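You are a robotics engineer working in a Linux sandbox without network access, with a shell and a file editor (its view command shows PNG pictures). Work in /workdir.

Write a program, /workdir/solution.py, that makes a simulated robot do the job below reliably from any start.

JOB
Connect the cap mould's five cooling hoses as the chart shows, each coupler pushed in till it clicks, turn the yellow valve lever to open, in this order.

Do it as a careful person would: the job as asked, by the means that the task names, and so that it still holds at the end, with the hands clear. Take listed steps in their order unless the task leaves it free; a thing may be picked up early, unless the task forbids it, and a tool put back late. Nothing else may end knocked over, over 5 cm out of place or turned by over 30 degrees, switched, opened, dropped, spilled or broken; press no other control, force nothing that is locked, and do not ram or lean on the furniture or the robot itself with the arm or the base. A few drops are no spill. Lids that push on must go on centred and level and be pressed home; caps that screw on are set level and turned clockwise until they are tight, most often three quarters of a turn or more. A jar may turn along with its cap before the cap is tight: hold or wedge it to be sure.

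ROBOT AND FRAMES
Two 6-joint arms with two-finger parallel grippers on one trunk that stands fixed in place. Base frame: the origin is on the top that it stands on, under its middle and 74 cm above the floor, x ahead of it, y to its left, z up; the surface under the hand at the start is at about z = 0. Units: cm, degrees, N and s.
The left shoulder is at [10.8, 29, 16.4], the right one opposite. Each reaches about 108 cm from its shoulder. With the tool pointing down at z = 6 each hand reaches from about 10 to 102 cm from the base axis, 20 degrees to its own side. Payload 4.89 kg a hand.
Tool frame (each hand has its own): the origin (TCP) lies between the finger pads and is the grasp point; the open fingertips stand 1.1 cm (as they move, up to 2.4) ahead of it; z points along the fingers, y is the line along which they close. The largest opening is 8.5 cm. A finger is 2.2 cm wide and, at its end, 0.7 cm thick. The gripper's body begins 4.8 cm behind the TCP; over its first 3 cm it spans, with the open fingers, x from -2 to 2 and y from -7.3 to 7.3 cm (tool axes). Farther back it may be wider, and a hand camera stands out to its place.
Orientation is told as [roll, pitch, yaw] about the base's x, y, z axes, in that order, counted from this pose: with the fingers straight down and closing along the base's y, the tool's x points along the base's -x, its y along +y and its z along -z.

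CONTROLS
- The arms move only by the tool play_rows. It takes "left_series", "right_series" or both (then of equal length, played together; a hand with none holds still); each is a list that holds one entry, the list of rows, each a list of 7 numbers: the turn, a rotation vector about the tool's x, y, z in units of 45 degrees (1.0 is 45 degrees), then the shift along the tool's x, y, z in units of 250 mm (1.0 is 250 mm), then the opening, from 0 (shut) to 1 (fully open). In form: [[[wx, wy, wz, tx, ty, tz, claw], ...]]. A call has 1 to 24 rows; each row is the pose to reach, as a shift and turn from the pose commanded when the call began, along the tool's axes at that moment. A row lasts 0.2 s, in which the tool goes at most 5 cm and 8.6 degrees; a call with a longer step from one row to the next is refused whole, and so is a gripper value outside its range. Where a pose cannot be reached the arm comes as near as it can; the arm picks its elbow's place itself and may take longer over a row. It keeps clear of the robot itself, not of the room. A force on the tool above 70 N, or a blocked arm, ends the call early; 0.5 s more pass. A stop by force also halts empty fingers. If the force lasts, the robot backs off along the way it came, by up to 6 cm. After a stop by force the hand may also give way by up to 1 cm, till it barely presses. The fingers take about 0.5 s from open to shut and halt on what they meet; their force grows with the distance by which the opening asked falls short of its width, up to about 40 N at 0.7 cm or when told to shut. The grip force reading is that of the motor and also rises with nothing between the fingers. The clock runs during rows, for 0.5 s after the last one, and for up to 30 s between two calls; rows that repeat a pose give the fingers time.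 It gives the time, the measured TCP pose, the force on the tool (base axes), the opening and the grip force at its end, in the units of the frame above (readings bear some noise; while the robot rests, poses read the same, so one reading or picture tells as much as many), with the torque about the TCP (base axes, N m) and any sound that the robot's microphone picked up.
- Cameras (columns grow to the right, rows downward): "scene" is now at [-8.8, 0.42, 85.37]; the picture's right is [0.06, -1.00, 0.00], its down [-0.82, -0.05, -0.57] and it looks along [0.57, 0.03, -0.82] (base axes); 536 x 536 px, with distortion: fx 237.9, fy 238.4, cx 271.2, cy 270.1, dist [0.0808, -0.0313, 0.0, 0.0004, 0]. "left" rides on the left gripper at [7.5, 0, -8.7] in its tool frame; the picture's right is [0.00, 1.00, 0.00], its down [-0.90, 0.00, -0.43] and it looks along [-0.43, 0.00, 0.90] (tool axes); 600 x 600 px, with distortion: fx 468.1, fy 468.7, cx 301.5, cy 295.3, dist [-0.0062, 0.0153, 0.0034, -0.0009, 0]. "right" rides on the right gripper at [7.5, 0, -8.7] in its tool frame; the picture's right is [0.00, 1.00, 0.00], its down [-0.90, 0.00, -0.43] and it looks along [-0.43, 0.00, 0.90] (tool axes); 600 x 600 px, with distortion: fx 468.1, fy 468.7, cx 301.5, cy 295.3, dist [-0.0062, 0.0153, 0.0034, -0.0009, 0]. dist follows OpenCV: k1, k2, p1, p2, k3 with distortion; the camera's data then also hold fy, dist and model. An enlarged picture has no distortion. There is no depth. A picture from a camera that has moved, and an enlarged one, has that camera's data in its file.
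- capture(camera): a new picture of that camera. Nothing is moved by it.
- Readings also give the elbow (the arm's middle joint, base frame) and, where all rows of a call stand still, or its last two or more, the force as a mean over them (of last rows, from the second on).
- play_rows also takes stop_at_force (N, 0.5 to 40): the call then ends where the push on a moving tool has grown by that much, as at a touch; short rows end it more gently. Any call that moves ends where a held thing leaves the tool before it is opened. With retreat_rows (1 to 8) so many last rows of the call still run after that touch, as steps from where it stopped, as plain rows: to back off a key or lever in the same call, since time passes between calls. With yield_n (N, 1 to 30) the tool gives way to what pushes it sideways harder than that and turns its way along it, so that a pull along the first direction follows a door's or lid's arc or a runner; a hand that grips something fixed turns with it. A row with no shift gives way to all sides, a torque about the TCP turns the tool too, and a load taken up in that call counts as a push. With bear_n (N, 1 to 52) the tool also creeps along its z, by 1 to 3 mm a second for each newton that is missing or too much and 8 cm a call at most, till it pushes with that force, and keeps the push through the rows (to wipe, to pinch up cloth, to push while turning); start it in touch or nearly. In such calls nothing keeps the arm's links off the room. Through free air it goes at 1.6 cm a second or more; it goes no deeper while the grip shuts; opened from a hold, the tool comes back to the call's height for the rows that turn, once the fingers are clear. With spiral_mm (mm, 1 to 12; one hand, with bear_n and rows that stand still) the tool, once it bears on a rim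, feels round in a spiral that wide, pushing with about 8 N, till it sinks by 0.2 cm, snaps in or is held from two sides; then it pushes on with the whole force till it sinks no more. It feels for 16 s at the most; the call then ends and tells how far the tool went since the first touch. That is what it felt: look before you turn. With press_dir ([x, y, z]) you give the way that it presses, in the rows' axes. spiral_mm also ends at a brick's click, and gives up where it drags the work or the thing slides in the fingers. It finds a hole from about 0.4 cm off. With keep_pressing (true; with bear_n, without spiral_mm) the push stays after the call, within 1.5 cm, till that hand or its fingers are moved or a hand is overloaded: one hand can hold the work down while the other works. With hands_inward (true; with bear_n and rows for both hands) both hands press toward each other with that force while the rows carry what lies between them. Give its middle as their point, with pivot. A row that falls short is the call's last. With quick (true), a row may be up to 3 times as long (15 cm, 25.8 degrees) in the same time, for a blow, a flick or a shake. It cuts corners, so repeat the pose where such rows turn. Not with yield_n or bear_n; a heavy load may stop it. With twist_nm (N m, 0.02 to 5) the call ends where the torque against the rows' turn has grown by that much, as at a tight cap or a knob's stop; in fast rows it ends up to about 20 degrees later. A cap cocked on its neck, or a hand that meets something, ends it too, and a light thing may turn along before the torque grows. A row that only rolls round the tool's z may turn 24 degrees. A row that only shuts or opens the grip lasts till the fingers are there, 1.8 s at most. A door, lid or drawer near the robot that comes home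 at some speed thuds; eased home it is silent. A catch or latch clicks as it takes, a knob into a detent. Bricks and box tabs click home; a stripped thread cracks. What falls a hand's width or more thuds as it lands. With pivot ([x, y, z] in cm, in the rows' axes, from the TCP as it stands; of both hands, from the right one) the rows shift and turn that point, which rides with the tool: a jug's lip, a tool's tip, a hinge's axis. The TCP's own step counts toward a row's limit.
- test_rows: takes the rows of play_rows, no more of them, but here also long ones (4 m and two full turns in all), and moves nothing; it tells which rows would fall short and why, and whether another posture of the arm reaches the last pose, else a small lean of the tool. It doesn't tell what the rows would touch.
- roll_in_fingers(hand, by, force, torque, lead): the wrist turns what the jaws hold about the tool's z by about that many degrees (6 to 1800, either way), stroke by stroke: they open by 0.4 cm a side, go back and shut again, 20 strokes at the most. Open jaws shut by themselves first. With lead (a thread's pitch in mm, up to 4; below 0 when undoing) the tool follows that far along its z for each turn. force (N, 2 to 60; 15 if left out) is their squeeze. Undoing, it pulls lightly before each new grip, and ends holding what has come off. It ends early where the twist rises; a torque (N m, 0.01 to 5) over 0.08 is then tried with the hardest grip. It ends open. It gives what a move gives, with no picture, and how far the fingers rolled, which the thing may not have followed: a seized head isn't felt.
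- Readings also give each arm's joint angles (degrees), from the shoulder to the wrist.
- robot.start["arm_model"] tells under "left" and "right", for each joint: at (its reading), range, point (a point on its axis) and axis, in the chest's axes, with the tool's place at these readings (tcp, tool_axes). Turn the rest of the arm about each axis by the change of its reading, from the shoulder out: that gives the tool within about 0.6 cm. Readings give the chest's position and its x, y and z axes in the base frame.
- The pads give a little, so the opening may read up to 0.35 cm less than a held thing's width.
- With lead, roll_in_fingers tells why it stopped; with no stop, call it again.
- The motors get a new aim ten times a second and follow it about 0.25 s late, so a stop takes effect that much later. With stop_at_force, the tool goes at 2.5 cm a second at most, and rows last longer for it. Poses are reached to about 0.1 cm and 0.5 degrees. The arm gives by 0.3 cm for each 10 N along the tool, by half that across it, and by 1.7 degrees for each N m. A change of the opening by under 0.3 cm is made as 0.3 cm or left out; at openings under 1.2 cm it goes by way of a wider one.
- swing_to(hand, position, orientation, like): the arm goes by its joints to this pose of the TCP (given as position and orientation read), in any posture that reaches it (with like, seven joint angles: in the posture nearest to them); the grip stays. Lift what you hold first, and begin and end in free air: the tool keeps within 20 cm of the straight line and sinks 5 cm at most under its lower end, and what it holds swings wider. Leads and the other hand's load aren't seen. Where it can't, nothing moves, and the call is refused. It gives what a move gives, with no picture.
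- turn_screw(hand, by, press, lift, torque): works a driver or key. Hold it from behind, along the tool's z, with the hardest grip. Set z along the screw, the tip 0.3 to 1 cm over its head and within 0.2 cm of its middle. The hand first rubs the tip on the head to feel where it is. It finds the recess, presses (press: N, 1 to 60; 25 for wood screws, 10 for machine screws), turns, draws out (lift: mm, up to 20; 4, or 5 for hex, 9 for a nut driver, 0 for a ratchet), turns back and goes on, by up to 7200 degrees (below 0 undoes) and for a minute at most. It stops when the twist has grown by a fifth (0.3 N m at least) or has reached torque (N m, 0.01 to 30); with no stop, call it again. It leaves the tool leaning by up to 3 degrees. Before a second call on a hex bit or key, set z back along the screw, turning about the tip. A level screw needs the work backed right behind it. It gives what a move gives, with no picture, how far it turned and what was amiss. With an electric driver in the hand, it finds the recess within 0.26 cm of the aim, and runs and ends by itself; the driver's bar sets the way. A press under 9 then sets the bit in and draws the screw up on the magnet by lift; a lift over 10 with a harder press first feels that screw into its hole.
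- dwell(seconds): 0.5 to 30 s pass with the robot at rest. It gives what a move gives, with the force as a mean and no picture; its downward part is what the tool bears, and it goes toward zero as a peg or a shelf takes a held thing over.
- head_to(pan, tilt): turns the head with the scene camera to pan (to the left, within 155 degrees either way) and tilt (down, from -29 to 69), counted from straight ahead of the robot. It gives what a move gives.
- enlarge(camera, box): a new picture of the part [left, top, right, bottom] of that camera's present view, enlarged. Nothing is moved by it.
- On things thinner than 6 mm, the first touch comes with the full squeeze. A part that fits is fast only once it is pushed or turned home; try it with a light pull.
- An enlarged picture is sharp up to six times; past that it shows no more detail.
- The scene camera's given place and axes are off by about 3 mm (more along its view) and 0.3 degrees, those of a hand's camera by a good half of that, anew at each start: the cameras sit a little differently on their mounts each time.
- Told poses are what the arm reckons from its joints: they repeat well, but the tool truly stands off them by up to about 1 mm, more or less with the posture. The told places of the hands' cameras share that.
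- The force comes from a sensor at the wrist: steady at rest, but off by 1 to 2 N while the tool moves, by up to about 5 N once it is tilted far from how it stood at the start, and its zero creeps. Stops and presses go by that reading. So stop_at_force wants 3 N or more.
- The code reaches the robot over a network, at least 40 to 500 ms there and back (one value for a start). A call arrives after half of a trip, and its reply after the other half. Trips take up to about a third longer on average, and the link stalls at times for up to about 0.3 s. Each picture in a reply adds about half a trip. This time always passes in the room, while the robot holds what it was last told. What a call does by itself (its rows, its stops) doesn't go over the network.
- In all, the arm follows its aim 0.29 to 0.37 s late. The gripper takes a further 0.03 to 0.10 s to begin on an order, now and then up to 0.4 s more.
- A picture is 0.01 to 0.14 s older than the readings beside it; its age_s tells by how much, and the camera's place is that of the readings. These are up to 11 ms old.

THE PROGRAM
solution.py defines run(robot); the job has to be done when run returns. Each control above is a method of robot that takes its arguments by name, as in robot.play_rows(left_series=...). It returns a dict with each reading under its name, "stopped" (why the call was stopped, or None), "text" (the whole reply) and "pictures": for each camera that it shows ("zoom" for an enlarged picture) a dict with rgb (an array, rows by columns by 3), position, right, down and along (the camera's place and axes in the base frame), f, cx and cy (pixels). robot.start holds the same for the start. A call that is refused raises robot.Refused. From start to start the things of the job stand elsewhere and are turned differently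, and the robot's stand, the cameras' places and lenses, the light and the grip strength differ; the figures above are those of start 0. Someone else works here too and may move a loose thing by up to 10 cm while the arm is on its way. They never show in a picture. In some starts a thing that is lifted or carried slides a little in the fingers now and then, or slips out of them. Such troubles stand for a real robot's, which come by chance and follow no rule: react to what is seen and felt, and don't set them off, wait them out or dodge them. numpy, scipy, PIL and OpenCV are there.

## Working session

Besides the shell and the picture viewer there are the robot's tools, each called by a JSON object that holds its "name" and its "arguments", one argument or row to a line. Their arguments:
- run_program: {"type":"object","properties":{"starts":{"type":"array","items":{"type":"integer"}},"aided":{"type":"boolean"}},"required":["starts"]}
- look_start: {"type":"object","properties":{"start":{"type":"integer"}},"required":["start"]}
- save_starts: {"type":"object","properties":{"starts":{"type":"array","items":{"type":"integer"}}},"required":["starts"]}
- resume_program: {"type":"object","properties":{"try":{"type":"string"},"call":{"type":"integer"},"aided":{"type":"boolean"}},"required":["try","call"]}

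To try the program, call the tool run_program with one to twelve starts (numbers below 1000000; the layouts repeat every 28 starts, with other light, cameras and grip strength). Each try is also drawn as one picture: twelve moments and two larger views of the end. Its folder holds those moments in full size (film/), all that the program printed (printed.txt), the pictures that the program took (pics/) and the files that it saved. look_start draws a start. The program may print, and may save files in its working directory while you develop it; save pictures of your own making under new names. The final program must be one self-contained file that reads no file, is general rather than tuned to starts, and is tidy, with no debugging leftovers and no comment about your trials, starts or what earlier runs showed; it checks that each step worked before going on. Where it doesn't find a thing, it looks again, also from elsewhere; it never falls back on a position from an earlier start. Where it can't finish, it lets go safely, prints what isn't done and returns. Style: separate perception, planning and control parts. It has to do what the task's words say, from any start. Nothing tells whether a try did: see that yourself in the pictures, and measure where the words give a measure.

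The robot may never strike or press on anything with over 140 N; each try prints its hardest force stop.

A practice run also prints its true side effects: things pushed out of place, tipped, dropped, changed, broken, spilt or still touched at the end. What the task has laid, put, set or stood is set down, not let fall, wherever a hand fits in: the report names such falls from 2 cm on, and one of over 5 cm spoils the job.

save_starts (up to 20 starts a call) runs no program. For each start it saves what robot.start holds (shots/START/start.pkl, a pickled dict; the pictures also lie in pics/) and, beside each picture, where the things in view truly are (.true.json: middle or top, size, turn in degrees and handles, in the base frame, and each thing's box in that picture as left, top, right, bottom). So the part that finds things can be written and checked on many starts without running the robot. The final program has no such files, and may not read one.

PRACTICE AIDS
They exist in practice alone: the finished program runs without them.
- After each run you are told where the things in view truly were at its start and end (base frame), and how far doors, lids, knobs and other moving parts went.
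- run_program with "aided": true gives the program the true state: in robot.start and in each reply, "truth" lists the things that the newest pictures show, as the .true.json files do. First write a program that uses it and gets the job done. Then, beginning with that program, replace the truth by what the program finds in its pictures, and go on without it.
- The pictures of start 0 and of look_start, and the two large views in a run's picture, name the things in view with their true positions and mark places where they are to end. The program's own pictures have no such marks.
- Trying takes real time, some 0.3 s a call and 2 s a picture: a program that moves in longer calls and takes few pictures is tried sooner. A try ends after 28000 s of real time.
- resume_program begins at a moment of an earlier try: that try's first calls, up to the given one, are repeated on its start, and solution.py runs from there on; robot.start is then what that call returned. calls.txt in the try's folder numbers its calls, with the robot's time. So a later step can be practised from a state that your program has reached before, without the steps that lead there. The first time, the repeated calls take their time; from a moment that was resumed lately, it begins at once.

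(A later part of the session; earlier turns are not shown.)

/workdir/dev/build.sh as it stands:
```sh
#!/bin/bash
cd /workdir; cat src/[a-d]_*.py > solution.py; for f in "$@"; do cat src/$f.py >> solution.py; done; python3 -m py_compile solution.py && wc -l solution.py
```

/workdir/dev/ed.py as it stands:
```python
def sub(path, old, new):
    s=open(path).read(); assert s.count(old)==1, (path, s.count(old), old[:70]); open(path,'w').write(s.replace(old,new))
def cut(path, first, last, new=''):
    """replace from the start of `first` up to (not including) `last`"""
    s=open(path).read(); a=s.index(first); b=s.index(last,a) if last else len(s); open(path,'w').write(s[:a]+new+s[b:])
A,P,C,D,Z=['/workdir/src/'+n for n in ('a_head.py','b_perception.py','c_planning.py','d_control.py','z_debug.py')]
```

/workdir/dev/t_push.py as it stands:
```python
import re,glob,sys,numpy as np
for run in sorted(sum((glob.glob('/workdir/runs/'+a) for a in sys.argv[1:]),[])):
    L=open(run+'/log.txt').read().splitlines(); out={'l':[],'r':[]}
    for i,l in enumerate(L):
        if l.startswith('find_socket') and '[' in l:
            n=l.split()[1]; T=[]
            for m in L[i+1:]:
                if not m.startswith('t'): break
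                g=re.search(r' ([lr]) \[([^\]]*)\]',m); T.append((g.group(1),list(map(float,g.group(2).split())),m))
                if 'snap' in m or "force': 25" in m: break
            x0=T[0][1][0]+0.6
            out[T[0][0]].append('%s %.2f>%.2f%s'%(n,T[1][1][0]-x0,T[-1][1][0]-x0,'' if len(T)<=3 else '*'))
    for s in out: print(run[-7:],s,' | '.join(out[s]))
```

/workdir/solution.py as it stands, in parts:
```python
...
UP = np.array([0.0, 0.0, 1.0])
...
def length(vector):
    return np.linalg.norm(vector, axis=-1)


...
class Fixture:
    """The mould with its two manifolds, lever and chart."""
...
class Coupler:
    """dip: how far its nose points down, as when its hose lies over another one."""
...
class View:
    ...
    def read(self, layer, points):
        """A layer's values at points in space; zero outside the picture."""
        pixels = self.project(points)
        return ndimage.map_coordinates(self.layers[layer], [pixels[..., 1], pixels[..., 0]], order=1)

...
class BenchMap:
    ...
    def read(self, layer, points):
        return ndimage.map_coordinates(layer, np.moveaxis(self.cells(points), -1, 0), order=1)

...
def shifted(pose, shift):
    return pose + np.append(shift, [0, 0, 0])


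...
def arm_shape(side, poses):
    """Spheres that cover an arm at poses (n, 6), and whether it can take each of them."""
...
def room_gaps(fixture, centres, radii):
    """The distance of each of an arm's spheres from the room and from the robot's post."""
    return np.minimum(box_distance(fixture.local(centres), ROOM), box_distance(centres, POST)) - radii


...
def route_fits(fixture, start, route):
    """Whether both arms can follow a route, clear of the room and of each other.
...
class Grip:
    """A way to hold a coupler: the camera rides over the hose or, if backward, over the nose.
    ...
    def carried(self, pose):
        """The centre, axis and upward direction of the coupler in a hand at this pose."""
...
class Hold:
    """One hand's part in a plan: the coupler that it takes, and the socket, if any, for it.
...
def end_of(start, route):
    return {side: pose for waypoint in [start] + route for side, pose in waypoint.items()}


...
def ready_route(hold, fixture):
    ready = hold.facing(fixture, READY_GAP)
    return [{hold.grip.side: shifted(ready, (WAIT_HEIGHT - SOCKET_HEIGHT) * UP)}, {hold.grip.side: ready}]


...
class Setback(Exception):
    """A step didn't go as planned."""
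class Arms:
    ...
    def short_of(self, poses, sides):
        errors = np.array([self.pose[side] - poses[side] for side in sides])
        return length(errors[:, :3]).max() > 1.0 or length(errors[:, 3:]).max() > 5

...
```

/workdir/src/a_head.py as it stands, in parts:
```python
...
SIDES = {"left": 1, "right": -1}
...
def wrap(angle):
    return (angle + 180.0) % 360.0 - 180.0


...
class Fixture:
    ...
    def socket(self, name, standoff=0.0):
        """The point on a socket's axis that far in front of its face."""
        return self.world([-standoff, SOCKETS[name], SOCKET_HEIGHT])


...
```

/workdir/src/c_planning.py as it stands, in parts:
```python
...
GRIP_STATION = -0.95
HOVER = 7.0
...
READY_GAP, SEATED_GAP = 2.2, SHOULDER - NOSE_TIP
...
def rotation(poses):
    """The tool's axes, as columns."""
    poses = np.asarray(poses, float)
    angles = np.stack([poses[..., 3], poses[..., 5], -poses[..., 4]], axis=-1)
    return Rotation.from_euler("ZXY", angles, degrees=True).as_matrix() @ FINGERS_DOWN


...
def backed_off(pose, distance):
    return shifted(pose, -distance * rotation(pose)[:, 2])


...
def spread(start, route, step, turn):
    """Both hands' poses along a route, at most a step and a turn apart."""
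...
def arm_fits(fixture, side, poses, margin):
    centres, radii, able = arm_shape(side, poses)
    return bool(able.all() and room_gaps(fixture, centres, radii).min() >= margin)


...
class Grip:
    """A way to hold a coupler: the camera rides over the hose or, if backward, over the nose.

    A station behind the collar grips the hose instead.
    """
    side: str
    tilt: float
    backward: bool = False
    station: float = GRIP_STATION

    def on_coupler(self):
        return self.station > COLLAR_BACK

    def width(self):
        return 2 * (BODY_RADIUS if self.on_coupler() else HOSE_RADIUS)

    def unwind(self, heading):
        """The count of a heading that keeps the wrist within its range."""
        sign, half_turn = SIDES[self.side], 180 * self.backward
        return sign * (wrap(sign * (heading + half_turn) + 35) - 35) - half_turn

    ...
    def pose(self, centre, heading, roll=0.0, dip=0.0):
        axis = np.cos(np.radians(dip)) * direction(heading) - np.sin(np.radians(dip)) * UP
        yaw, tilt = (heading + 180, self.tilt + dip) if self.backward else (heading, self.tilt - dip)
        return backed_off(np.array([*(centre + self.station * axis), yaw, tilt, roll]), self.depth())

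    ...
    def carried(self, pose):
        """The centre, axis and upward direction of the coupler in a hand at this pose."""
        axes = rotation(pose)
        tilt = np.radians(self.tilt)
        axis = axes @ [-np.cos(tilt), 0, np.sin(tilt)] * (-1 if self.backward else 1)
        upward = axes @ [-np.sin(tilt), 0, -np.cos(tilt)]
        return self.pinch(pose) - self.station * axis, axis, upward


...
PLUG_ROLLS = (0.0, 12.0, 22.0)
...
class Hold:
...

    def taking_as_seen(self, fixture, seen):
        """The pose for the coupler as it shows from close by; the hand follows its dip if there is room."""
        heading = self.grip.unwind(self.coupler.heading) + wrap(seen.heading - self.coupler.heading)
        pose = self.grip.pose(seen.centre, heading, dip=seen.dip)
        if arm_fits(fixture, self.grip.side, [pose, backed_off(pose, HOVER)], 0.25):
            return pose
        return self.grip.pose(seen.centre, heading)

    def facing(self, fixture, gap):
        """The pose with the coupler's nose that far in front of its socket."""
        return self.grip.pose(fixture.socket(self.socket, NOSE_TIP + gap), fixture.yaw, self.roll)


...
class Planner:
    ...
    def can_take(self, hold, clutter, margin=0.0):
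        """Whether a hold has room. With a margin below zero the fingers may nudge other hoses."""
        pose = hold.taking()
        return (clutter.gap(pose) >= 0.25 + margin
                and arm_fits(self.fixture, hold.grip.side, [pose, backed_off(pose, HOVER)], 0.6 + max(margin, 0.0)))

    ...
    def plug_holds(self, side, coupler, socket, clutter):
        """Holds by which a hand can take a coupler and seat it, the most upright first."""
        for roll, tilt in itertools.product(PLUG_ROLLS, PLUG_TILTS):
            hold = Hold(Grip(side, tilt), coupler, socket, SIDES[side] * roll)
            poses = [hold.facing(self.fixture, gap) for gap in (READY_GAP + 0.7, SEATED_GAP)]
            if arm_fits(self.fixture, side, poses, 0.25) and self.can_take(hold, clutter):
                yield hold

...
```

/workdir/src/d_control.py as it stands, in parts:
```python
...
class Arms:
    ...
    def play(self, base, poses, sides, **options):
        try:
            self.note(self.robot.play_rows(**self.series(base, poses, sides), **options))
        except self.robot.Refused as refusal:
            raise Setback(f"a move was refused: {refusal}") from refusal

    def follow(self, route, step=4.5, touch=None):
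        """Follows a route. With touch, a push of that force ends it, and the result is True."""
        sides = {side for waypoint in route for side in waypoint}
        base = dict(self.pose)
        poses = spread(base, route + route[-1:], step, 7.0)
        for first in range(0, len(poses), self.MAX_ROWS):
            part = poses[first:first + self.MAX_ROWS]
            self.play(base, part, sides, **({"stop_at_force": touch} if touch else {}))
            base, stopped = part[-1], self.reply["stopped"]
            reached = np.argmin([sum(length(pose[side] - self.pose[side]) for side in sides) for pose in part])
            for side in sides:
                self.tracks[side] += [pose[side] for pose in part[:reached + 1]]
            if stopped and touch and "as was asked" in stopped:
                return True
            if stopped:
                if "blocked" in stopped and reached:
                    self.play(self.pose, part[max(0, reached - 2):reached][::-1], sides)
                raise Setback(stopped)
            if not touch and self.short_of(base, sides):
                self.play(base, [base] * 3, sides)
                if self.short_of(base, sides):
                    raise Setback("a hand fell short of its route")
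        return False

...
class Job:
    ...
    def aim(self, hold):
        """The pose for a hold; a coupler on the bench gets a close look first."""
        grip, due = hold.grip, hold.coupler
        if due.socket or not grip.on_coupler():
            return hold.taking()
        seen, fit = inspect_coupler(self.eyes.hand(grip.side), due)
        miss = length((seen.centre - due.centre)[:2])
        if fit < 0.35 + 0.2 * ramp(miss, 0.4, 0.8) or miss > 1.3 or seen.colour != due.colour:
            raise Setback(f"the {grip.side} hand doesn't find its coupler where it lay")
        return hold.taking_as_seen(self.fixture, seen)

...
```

```bash
cd /workdir && python3 - <<'E'
import sys; sys.path.insert(0,'dev')
from ed import *
sub(C,'''    A station behind the collar grips the hose instead.
    """
    side: str
    tilt: float
    backward: bool = False
    station: float = GRIP_STATION
''','''    A station behind the collar grips the hose instead. droop: how much farther the nose
    points down in the fingers than that of a coupler taken level.
    """
    side: str
    tilt: float
    backward: bool = False
    station: float = GRIP_STATION
    droop: float = 0.0
''')
sub(C,'''        yaw, tilt = (heading + 180, self.tilt + dip) if self.backward else (heading, self.tilt - dip)
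''','''        lean = self.droop - dip
        yaw, tilt = (heading + 180, self.tilt - lean) if self.backward else (heading, self.tilt + lean)
''')
sub(C,'''        axes = rotation(pose)
        tilt = np.radians(self.tilt)
        axis = axes @ [-np.cos(tilt), 0, np.sin(tilt)] * (-1 if self.backward else 1)
''','''        axes, way = rotation(pose), -1 if self.backward else 1
        tilt = np.radians(self.tilt + way * self.droop)
        axis = axes @ [-np.cos(tilt), 0, np.sin(tilt)] * way
''')
cut(C,'    def taking_as_seen(self, fixture, seen):','    def facing(self, fixture, gap):','''    def adjust(self, fixture, seen):
        """Fits the hold to the coupler as it shows from close by, and gives the pose that takes it.

        The hand follows the coupler's dip as far as it has room, and makes up for the rest at the socket.
        """
        heading = self.grip.unwind(self.coupler.heading) + wrap(seen.heading - self.coupler.heading)
        for droop in (0.0, seen.dip / 2, seen.dip):
            grip = replace(self.grip, droop=droop)
            pose = grip.pose(seen.centre, heading, dip=seen.dip)
            if arm_fits(fixture, grip.side, [pose, backed_off(pose, HOVER)], 0.25):
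                break
        if self.socket and replace(self, grip=grip).can_seat(fixture):
            self.grip = grip
        return pose

    def can_seat(self, fixture):
        poses = [self.facing(fixture, gap) for gap in (READY_GAP + 0.7, SEATED_GAP)]
        return arm_fits(fixture, self.grip.side, poses, 0.25)

''')
sub(C,'''            poses = [hold.facing(self.fixture, gap) for gap in (READY_GAP + 0.7, SEATED_GAP)]
            if arm_fits(self.fixture, side, poses, 0.25) and self.can_take(hold, clutter):
''','''            if hold.can_seat(self.fixture) and self.can_take(hold, clutter):
''')
sub(D,'return hold.taking_as_seen(self.fixture, seen)','return hold.adjust(self.fixture, seen)')
sub(D,'''                self.play(base, [base] * 3, sides)
                if self.short_of''','''                self.play(self.pose, spread(self.pose, [base] * 3, step, 7.0)[:self.MAX_ROWS], sides)
                if self.short_of''')
E
grep -n "taking_as_seen" -r src dev/*.py; sed -n 50,75p src/d_control.py
```

```text
    def follow(self, route, step=4.5, touch=None):
        """Follows a route. With touch, a push of that force ends it, and the result is True."""
        sides = {side for waypoint in route for side in waypoint}
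        base = dict(self.pose)
        poses = spread(base, route + route[-1:], step, 7.0)
        for first in range(0, len(poses), self.MAX_ROWS):
            part = poses[first:first + self.MAX_ROWS]
            self.play(base, part, sides, **({"stop_at_force": touch} if touch else {}))
            base, stopped = part[-1], self.reply["stopped"]
            reached = np.argmin([sum(length(pose[side] - self.pose[side]) for side in sides) for pose in part])
            for side in sides:
                self.tracks[side] += [pose[side] for pose in part[:reached + 1]]
            if stopped and touch and "as was asked" in stopped:
                return True
            if stopped:
                if "blocked" in stopped and reached:
                    self.play(self.pose, part[max(0, reached - 2):reached][::-1], sides)
                raise Setback(stopped)
            if not touch and self.short_of(base, sides):
                self.play(self.pose, spread(self.pose, [base] * 3, step, 7.0)[:self.MAX_ROWS], sides)
                if self.short_of(base, sides):
                    raise Setback("a hand fell short of its route")
        return False

    def short_of(self, poses, sides):
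        errors = np.array([self.pose[side] - poses[side] for side in sides])
```

```bash
cd /workdir && python3 - <<'E'
import sys; sys.path.insert(0,'dev')
from ed import *
cut(D,'            if not touch and self.short_of(base, sides):','    def short_of(self','''            if not touch:
                self.settle(base, sides)
        return False

    def settle(self, goal, sides):
        """Gives hands that aren't at their goal time to arrive, and then corrects what is left."""
        if self.short_of(goal, sides):
            self.play(goal, [goal] * 3, sides)
        if self.short_of(goal, sides):
            self.play(self.pose, spread(self.pose, [goal] * 3, 2.0, 5.0)[:self.MAX_ROWS], sides)
        if self.short_of(goal, sides):
            raise Setback("a hand fell short of its route")

''')
E
dev/build.sh && cat > /tmp/t.py <<'E'
import sys; sys.path.insert(0,'/workdir')
from solution import *
np.set_printoptions(precision=2,suppress=True)
fx=Fixture(36.03,5.52,0.09)
due=Coupler(np.array([25.5,-29.7,0.9]),-94,'red')
seen=Coupler(np.array([25.3,-29.8,1.06]),-90,'red',dip=10)
h=Hold(Grip('right',10.0),due,'D',0.0)
p=h.adjust(fx,seen); print(p,h.grip)
print(h.grip.carried(p)); print(h.facing(fx,0), h.grip.carried(h.facing(fx,0)), fx.socket('D',2.4))
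for b in (False,True):
    g=Grip('left',10.0,b,droop=5); print(g.carried(g.pose(np.array([1,2,3.]),30,dip=7)), np.sin(np.radians(7)))
E
python3 /tmp/t.py; cd dev && OMP_NUM_THREADS=1 timeout 550 python3 sim.py 0 28 all 2>&1 | tail -32; cd .. && dev/build.sh z_debug
```

```text
1774 solution.py
[ 25.3  -28.56   2.96 -90.    10.     0.  ] Grip(side='right', tilt=10.0, backward=False, station=-0.95, droop=0.0)
(array([ 25.3 , -29.81,   1.22]), array([ 0., -1.,  0.]), array([0., 0., 1.]))
[ 32.42 -22.74   5.73   0.09  10.     0.  ] (array([ 33.67, -22.73,   4.  ]), array([ 1.,  0., -0.]), array([0., 0., 1.])) [ 33.67 -22.73   4.  ]
(array([1., 2., 3.]), array([ 0.86,  0.5 , -0.12]), array([0.11, 0.06, 0.99])) 0.12186934340514748
(array([1., 2., 3.]), array([ 0.86,  0.5 , -0.12]), array([0.11, 0.06, 0.99])) 0.12186934340514748
0 0 C6 B1 lay-blu(0,0) A2 lay-red D5 lay-bla 34 DONE 12s
1 1 C6 lay-blu B1 lay-red D5 lay-blu A2 34 DONE 13s
2 2 C6 lay-blu B1 lay-red(22,0) D5 lay-blu A2 lay-bla 34 DONE 13s
3 3 lay-red(0,0) lay-red C6 lay-blu(22,0) B1 lay-blu A2 lay-red D(-12)5 lay-bla 34 DONE 19s
4 4 lay-red C6 lay-blu(10,1) B1 lay-red D5 lay-blu A2 lay-bla 34 DONE 18s
5 5 lay-red C6 lay-blu(10,1) B1 lay-red D5 lay-blu(-12,0) A2 34 DONE 16s
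6 6 lay-red C6 lay-blu B1 34 lay-blu lay-blu A2 lay-red(22,0)[-7] D5 DONE 18s
7 7 lay-red(0,0) C6 lay-blu(22,1) B1 lay-bla 34 lay-blu A2 lay-red D5 DONE 17s
8 8 C6 lay-red D5 lay-blu B1 lay-blu A2 34 DONE 13s
9 9 lay-blu B1 lay-red C6 lay-blu(-12,1) A2 lay-red D5 lay-bla 34 DONE 17s
10 10 lay-blu B1 lay-red C6 lay-blu A2 lay-red D5 lay-bla(0,0) 34 DONE 17s
11 11 C6 lay-blu(10,1) B1 lay-red D5 lay-blu(0,0) A2 34 DONE 13s
12 12 B1 lay-blu(-12,0) A2 lay-red C6 lay-red(0,0) D5 34 DONE 13s
13 13 lay-blu B1 lay-red C6 lay-blu A2 lay-red(-12,0) D5 34 DONE 17s
14 14 lay-blu B1 lay-blu A(12)2 lay-red[-7] C6 lay-red(22,0)[-15] lay-red(22,0) D5 lay-bla 34 DONE 28s
15 15 B1 lay-blu(10,1) lay-blu A2 lay-red C6 lay-red D5 34 DONE 15s
16 16 B1 lay-blu(10,1) A2 lay-red C6 lay-red D5 lay-bla 34 DONE 13s
17 17 B1 C6 lay-blu A2 lay-red[-5] D5 lay-bla 34 DONE 12s
18 18 B1 lay-blu(0,0) A2 lay-red C6 lay-red D5 lay-bla 34 DONE 15s
19 19 lay-blu[-5] B1 A2 lay-red C6 lay-red D5 lay-bla 34 DONE 14s
20 20 lay-blu B1 lay-red C6 lay-red D5 lay-blu A2 34 DONE 15s
21 21 lay-red[-8] B1 C6 A2 lay-red D5 34 DONE 15s
22 22 lay-blu lay-blu B1 lay-red(-12,0) C6 lay-blu(22,0)[-7] A2 lay-red[-5] D(-12)5 34 DONE 18s
23 23 C6 lay-blu B1 lay-red(22,0) D5 lay-blu A2 34 DONE 16s
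24 24 B1 lay-blu(-12,0) A2 lay-red(22,0) C6 lay-red(-12,0) D5 lay-bla 34 DONE 15s
25 25 B1 lay-blu A2 lay-red C6 lay-red D5 34 DONE 13s
26 26 C6 B1 lay-blu(10,1) A2 lay-red(22,0)[-9] D5 34 DONE 12s
27 27 lay-blu B1 lay-red C6 lay-blu A2 lay-red D5 lay-bla 34 DONE 20s
0 failed
1807 solution.py
```

```bash
cd /workdir && dev/build.sh && cat > /tmp/t.py <<'E'
import sys; sys.path.insert(0,'/workdir')
from solution import *
np.set_printoptions(precision=2,suppress=True)
fx=Fixture(36.03,5.52,0.09)
for tilt in (10,7.5,5,2.5,0):
    p=Grip('right',tilt).pose(np.array([25.3,-29.8,0.9]),-90)
    c,r,a=arm_shape('right',[p,backed_off(p,7)]); g=room_gaps(fx,c,r); print(tilt,a,g.min(axis=1),g.argmin(axis=1), c[0,g[0].argmin()], c[1,g[1].argmin()])
for roll in (0,12,22):
    h=Hold(Grip('right',20.0),None,'D',-roll); o=Hold(Grip('left',10.0),None,'5',0)
    start={'right':shifted(Hold(Grip('right',10.0),None,'D',0).facing(fx,READY_GAP),4.5*UP),'left':shifted(o.facing(fx,READY_GAP),4.5*UP)}
    R=ready_route(h,fx)+[{'right':h.facing(fx,SEATED_GAP)}]
    e=end_of(start,R)
    cl,r,_=arm_shape('left',[e['left']]); cr,r,_=arm_shape('right',[e['right']])
    print(roll,route_fits(fx,start,R), (length(cl[0][:,None]-cr[0][None])-r[:,None]-r).min(), rotation(e['right'])[:,2])
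E
python3 /tmp/t.py
```

```text
1774 solution.py
10 [ True  True] [4.1  2.37] [149  13] [ 32.05 -25.98   9.39] [-14.16 -45.18  53.73]
7.5 [False  True] [4.18 3.29] [149  13] [ 32.05 -26.36   9.46] [-15.97 -44.28  52.76]
5 [False  True] [4.3  4.43] [149   0] [ 32.05 -26.74   9.52] [  6.  -42.    6.4]
2.5 [False  True] [4.43 4.43] [0 0] [  6.  -42.    6.4] [  6.  -42.    6.4]
0 [False  True] [4.43 4.43] [0 0] [  6.  -42.    6.4] [  6.  -42.    6.4]
0 False 7.262747090613655 [ 0.34  0.   -0.94]
12 True 5.664497758583609 [ 0.34 -0.19 -0.92]
22 True 1.7243999266951686 [ 0.34 -0.35 -0.87]
```

```bash
cd /workdir && python3 - <<'E'
import sys; sys.path.insert(0,'dev')
from ed import *
sub(C,'''        if self.socket and replace(self, grip=grip).can_seat(fixture):
            self.grip = grip
        return pose
''','''        for roll in (self.roll, SIDES[grip.side] * PLUG_ROLLS[1]):
            if self.socket and replace(self, grip=grip, roll=roll).can_seat(fixture):
                self.grip, self.roll = grip, roll
                break
        return pose
''')
E
dev/build.sh z_debug
```

```text
1809 solution.py
```

{"name": "run_program", "arguments": {
  "starts": [42,20,70,37]
}}

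```text
start 42: the program ran to its end; ended at 469 s after 220 calls; force stops 0; side effects: none; picture: runs/021_start42/film.png
truly, at the start (base frame, cm): blue hose middle [34.2, 37.0, 0.5]; blue hose coupler middle [32.7, 19.7, 0.9], turned -5.0 degrees; blue hose middle [22.8, 24.3, 0.5]; blue hose coupler middle [25.7, 7.2, 0.9], turned 9.0 degrees; red hose middle [29.2, -20.7, 0.5]; red hose coupler middle [31.6, -3.5, 0.9], turned -8.0 degrees; red hose coupler middle [26.7, -37.9, 0.9], turned 172.0 degrees; red hose middle [16.4, -11.3, 0.5]; red hose coupler middle [11.4, 5.4, 0.9], turned 16.0 degrees; red hose coupler middle [21.2, -28.0, 0.9], turned -164.0 degrees; black hose middle [11.2, 11.4, 0.5]; black hose coupler middle [5.5, 27.9, 0.9], turned 19.0 degrees; black hose coupler middle [16.8, -5.1, 0.9], turned -161.0 degrees; yellow valve lever middle [39.0, 34.6, 12.6], turned to 0.0 degrees (shut 0.0, open 90.0); door lever middle [67.2, 81.1, 28.1], turned to -0.0 degrees (shut 0.0, open 40.0)
truly, at the end (base frame, cm): blue hose middle [26.8, 24.1, 3.7]; blue hose coupler middle [35.0, 33.7, 4.0], turned 90.0 degrees; blue hose coupler middle [35.0, 14.5, 4.0], turned 98.0 degrees; blue hose middle [25.9, 24.2, 3.0]; blue hose coupler middle [35.0, 29.3, 4.0], turned 39.0 degrees; blue hose coupler middle [35.0, 19.0, 4.0], turned -113.0 degrees; red hose middle [25.8, -13.2, 3.1]; red hose coupler middle [35.0, -8.0, 4.0], turned 19.0 degrees; red hose coupler middle [35.0, -18.3, 3.9], turned -136.0 degrees; red hose middle [26.8, -13.1, 4.0]; red hose coupler middle [35.0, -3.5, 4.0], turned 91.0 degrees; red hose coupler middle [35.0, -22.7, 4.0], turned 89.0 degrees; black hose middle [25.8, 5.5, 3.2]; black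 hose coupler middle [35.0, 10.0, 4.0], turned -81.0 degrees; black hose coupler middle [35.0, 1.0, 4.0], turned -98.0 degrees; yellow valve lever middle [35.9, 31.5, 12.6], turned to 90.0 degrees (shut 0.0, open 90.0)
truly, parts that move: yellow valve lever turns from 0 (shut) to 90 (open) degrees: 0 at the start, 0 to 90 on the way, 90 at the end; door lever turns from 0 (shut) to 40 (open) degrees: -0 at the start, -0 to -0 on the way, -0 at the end
Chart: blue A-2, blue B-1, black 3-4, red 5-D, red 6-C
lay blue
connect blue B 1
lay blue
connect blue A 2
lay red
connect red C 6
lay red
connect red D 5
lay black
connect black 3 4
The valve is open.

start 20: the program ran to its end; ended at 462 s after 221 calls; force stops 0; side effects: none; picture: runs/021_start20/film.png
truly, at the start (base frame, cm): blue hose middle [37.2, 19.1, 0.6]; blue hose coupler middle [43.9, 35.1, 0.9], turned -27.0 degrees; blue hose coupler middle [31.9, 2.6, 0.9], turned 165.0 degrees; blue hose middle [26.3, 20.2, 0.5]; blue hose coupler middle [27.1, 37.6, 0.9], turned 178.0 degrees; blue hose coupler middle [25.7, 2.8, 0.9], turned -2.0 degrees; red hose middle [32.1, -25.8, 0.5]; red hose coupler middle [34.6, -8.7, 0.9], turned -14.0 degrees; red hose coupler middle [32.2, -43.1, 0.9], turned -174.0 degrees; red hose middle [34.6, -25.5, 0.9]; red hose coupler middle [26.3, -10.3, 1.0], turned 24.0 degrees; red hose coupler middle [41.1, -41.7, 0.9], turned -160.0 degrees; black hose middle [16.1, 1.6, 0.5]; black hose coupler middle [13.8, 18.8, 0.9], turned 7.0 degrees; black hose coupler middle [18.2, -15.7, 0.9], turned -173.0 degrees; yellow valve lever middle [44.0, 24.6, 12.6], turned to 0.0 degrees (shut 0.0, open 90.0)
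truly, at the end (base frame, cm): blue hose middle [31.8, 14.1, 3.6]; blue hose coupler middle [40.0, 23.7, 4.0], turned -83.0 degrees; blue hose coupler middle [40.0, 4.5, 4.0], turned -94.0 degrees; blue hose middle [30.9, 14.1, 3.0]; blue hose coupler middle [40.0, 19.3, 4.0], turned 83.0 degrees; blue hose coupler middle [40.0, 9.0, 4.0], turned -157.0 degrees; red hose middle [31.8, -23.1, 3.6]; red hose coupler middle [40.0, -13.5, 4.0], turned -84.0 degrees; red hose coupler middle [40.0, -32.7, 4.0], turned -98.0 degrees; red hose middle [30.8, -23.2, 3.0]; red hose coupler middle [40.0, -18.0, 4.0], turned -88.0 degrees; red hose coupler middle [40.0, -28.3, 4.0], turned -91.0 degrees; black hose middle [30.8, -4.5, 3.2]; black hose coupler middle [40.0, 0.0, 4.0], turned -10.0 degrees; black hose coupler middle [40.0, -9.0, 4.0], turned -111.0 degrees; yellow valve lever middle [40.9, 21.5, 12.6], turned to 90.0 degrees (shut 0.0, open 90.0)
truly, parts that move: yellow valve lever turns from 0 (shut) to 90 (open) degrees: 0 at the start, 0 to 90 on the way, 90 at the end
Chart: blue A-2, blue B-1, black 3-4, red 5-D, red 6-C
lay blue
lay blue
connect blue B 1
lay blue
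connect blue A 2
lay red
connect red C 6
lay red
connect red D 5
connect black 3 4
The valve is open.

start 70: the program ran to its end; ended at 544 s after 223 calls; force stops 0; side effects: none; picture: runs/021_start70/film.png
truly, at the start (base frame, cm): blue hose middle [34.2, 37.0, 0.5]; blue hose coupler middle [35.9, 54.4, 0.9], turned 175.0 degrees; blue hose coupler middle [32.7, 19.7, 0.9], turned -5.0 degrees; blue hose middle [22.8, 24.3, 0.5]; blue hose coupler middle [25.7, 7.2, 0.9], turned 9.0 degrees; red hose middle [29.2, -20.7, 0.5]; red hose coupler middle [31.6, -3.5, 0.9], turned -8.0 degrees; red hose coupler middle [26.7, -37.9, 0.9], turned 172.0 degrees; red hose middle [16.4, -11.3, 0.5]; red hose coupler middle [11.4, 5.4, 0.9], turned 16.0 degrees; red hose coupler middle [21.2, -28.0, 0.9], turned -164.0 degrees; black hose middle [11.2, 11.4, 0.5]; black hose coupler middle [5.5, 27.9, 0.9], turned 19.0 degrees; black hose coupler middle [16.8, -5.1, 0.9], turned -161.0 degrees; yellow valve lever middle [39.0, 34.6, 12.6], turned to 0.0 degrees (shut 0.0, open 90.0); door lever middle [67.2, 81.1, 28.1], turned to -0.0 degrees (shut 0.0, open 40.0)
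truly, at the end (base frame, cm): blue hose middle [26.9, 24.2, 3.7]; blue hose coupler middle [35.0, 33.7, 4.0], turned 90.0 degrees; blue hose coupler middle [35.0, 14.5, 4.0], turned 92.0 degrees; blue hose middle [25.9, 24.3, 3.0]; blue hose coupler middle [35.0, 29.3, 4.0], turned 87.0 degrees; blue hose coupler middle [35.0, 19.0, 4.0], turned 94.0 degrees; red hose middle [25.8, -13.2, 3.1]; red hose coupler middle [35.0, -8.0, 4.0], turned -54.0 degrees; red hose coupler middle [34.9, -18.3, 3.9], turned -112.0 degrees; red hose middle [26.8, -13.1, 4.1]; red hose coupler middle [35.0, -3.5, 4.0], turned -99.0 degrees; red hose coupler middle [35.0, -22.7, 4.0], turned -82.0 degrees; black hose middle [25.7, 5.4, 3.2]; black hose coupler middle [35.0, 10.0, 4.0], turned -88.0 degrees; black hose coupler middle [35.0, 1.0, 4.0], turned -93.0 degrees; yellow valve lever middle [35.9, 31.5, 12.6], turned to 90.0 degrees (shut 0.0, open 90.0)
truly, parts that move: yellow valve lever turns from 0 (shut) to 90 (open) degrees: 0 at the start, 0 to 90 on the way, 90 at the end; door lever turns from 0 (shut) to 40 (open) degrees: -0 at the start, -0 to -0 on the way, -0 at the end
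Chart: blue A-2, blue B-1, black 3-4, red 5-D, red 6-C
lay blue
connect blue B 1
lay blue
connect blue A 2
lay red
connect red C 6
lay red
connect red D 5
lay black
connect black 3 4
The valve is open.

start 37: the program ran to its end; ended at 473 s after 226 calls; force stops 0; side effects: none; picture: runs/021_start37/film.png
truly, at the start (base frame, cm): blue hose middle [37.9, 25.3, 0.6]; blue hose coupler middle [41.9, 42.2, 0.9], turned 167.0 degrees; blue hose coupler middle [34.7, 8.2, 0.9], turned -11.0 degrees; blue hose middle [23.4, 19.8, 0.5]; blue hose coupler middle [19.6, 36.8, 0.9], turned -167.0 degrees; blue hose coupler middle [27.4, 2.9, 0.9], turned 13.0 degrees; red hose middle [34.6, -22.5, 0.5]; red hose coupler middle [34.5, -5.1, 0.9], turned -1.0 degrees; red hose coupler middle [34.5, -39.9, 0.9], turned 180.0 degrees; red hose middle [39.3, -30.5, 0.5]; red hose coupler middle [35.8, -13.5, 0.9], turned 5.0 degrees; red hose coupler middle [45.8, -46.5, 0.9], turned -151.0 degrees; black hose middle [21.4, 2.2, 0.5]; black hose coupler middle [19.1, 19.4, 0.9], turned 7.0 degrees; black hose coupler middle [23.6, -15.1, 0.9], turned -173.0 degrees; yellow valve lever middle [44.0, 29.6, 12.6], turned to 0.0 degrees (shut 0.0, open 90.0)
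truly, at the end (base frame, cm): blue hose middle [31.8, 19.1, 3.6]; blue hose coupler middle [40.0, 9.5, 4.0], turned 80.0 degrees; blue hose coupler middle [40.0, 28.7, 4.0], turned 95.0 degrees; blue hose middle [30.9, 19.2, 2.9]; blue hose coupler middle [39.9, 24.3, 4.0], turned 84.0 degrees; blue hose coupler middle [40.0, 14.0, 4.0], turned 95.0 degrees; red hose middle [31.8, -18.1, 3.6]; red hose coupler middle [40.0, -8.5, 4.0], turned -85.0 degrees; red hose coupler middle [40.0, -27.7, 4.0], turned -94.0 degrees; red hose middle [30.8, -18.2, 3.0]; red hose coupler middle [40.0, -13.0, 4.0], turned -87.0 degrees; red hose coupler middle [40.0, -23.3, 4.0], turned -91.0 degrees; black hose middle [30.8, 0.5, 3.3]; black hose coupler middle [40.0, 5.0, 4.0], turned 89.0 degrees; black hose coupler middle [40.0, -4.0, 4.0], turned -95.0 degrees; yellow valve lever middle [40.9, 26.5, 12.6], turned to 90.0 degrees (shut 0.0, open 90.0)
truly, parts that move: yellow valve lever turns from 0 (shut) to 90 (open) degrees: 0 at the start, 0 to 90 on the way, 90 at the end
Chart: blue A-2, blue B-1, black 3-4, red 5-D, red 6-C
lay blue
connect blue B 1
lay red
connect red C 6
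lay blue
connect blue A 2
lay red
connect red D 5
lay black
connect black 3 4
The valve is open.
```

```bash
cd /workdir && dev/build.sh && awk 'length>120{print FILENAME": "FNR}' solution.py; python3 - <<'E'
import ast,re,collections
s=open('/workdir/solution.py').read(); t=ast.parse(s)
names=set()
for n in ast.walk(t):
    if isinstance(n,(ast.FunctionDef,ast.ClassDef)): names.add(n.name)
    if isinstance(n,ast.Name) and isinstance(n.ctx,ast.Store): names.add(n.id)
    if isinstance(n,ast.Attribute) and isinstance(n.ctx,ast.Store): names.add(n.attr)
    if isinstance(n,ast.arg): names.add(n.arg)
print([n for n in names if len(re.findall(r'\b'+n+r'\b',s))<2])
print(re.findall(r'.*(?:open\(|start \d|trial |debug|TODO|truth).*',s))
E
grep -n "hover" runs/021_start42/log.txt | grep -v "dip 0" ; grep -n "hover" runs/021_start70/log.txt | grep -v "dip 0"; python3 dev/t_push.py '021_*'
```

```text
1776 solution.py
[]
[]
184:hover [-0.17 -0.24  0.12] 3.0 dip 7.5 red 0.75
187:hover [-0.29  0.15  0.12] 3.0 dip 7.5 red 0.81
188:hover [ 0.02 -0.25  0.16] -4.9 dip 10 red 0.76
start20 l B 0.83>2.13 | A 0.94>1.48 | 6 0.83>1.33 | 5 0.78>1.30 | 3 0.86>1.64
start20 r 1 1.03>1.87 | 2 1.18>1.68 | C 0.79>1.43 | D 0.86>1.55 | 4 1.04>2.16
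start37 l B 0.82>1.51 | 6 0.05>1.92* | A 0.86>1.44 | 5 1.03>1.62 | 3 1.00>2.00
start37 r 1 1.02>1.51 | C 1.11>1.66 | 2 1.08>1.59 | D 0.93>2.16 | 4 1.02>2.19
start42 l B 0.81>1.32 | A 0.78>1.30 | 6 0.72>1.23 | 5 0.75>1.34 | 3 0.70>1.26
start42 r 1 1.00>1.54 | 2 1.15>1.66 | C 0.92>1.46 | D 0.88>1.44 | 4 1.03>1.54
start70 l B 1.17>1.71 | A 0.18>1.78* | 6 0.91>1.53 | 5 1.03>1.58 | 3 0.88>1.37
start70 r 1 0.92>1.44 | 2 0.95>1.49 | C 0.70>1.23 | D 0.72>1.30 | 4 0.85>1.39
```

View /workdir/runs/021_start70/film.png

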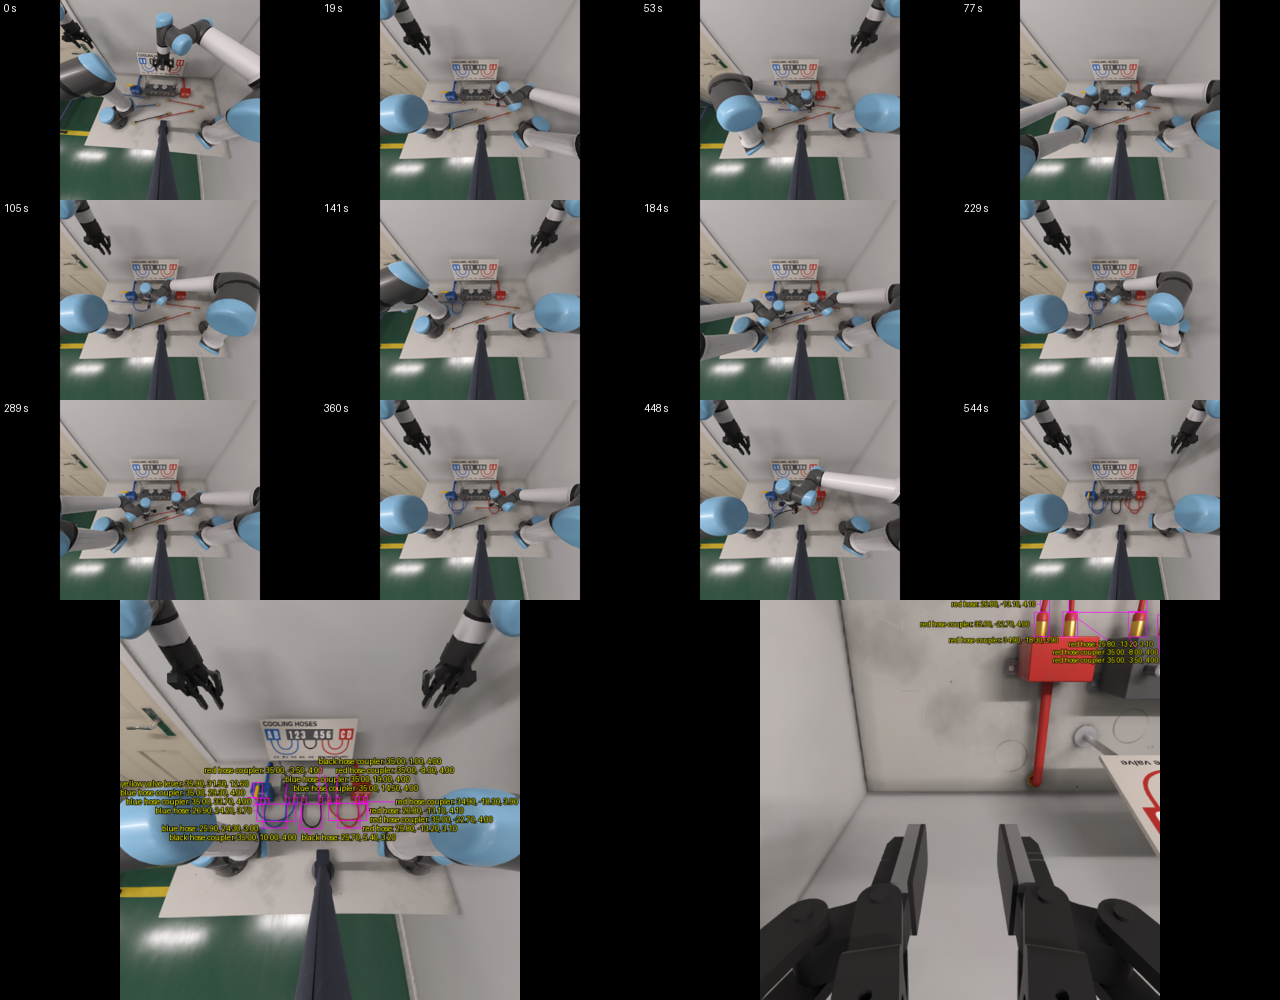

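```bash
cd /workdir && cp -r src bak/src_021 && tail -5 solution.py && python3 -c "print([(s, s%28) for s in (1002,2019,3030,4007,5001,6014,7027,8008,9013,10001,20003,30010)])"
```

```text
                print(f"The {side} hand couldn't draw back:", setback)


def run(robot):
    Job(robot).run()
[(1002, 22), (2019, 3), (3030, 6), (4007, 3), (5001, 17), (6014, 22), (7027, 27), (8008, 0), (9013, 25), (10001, 5), (20003, 11), (30010, 22)]
```

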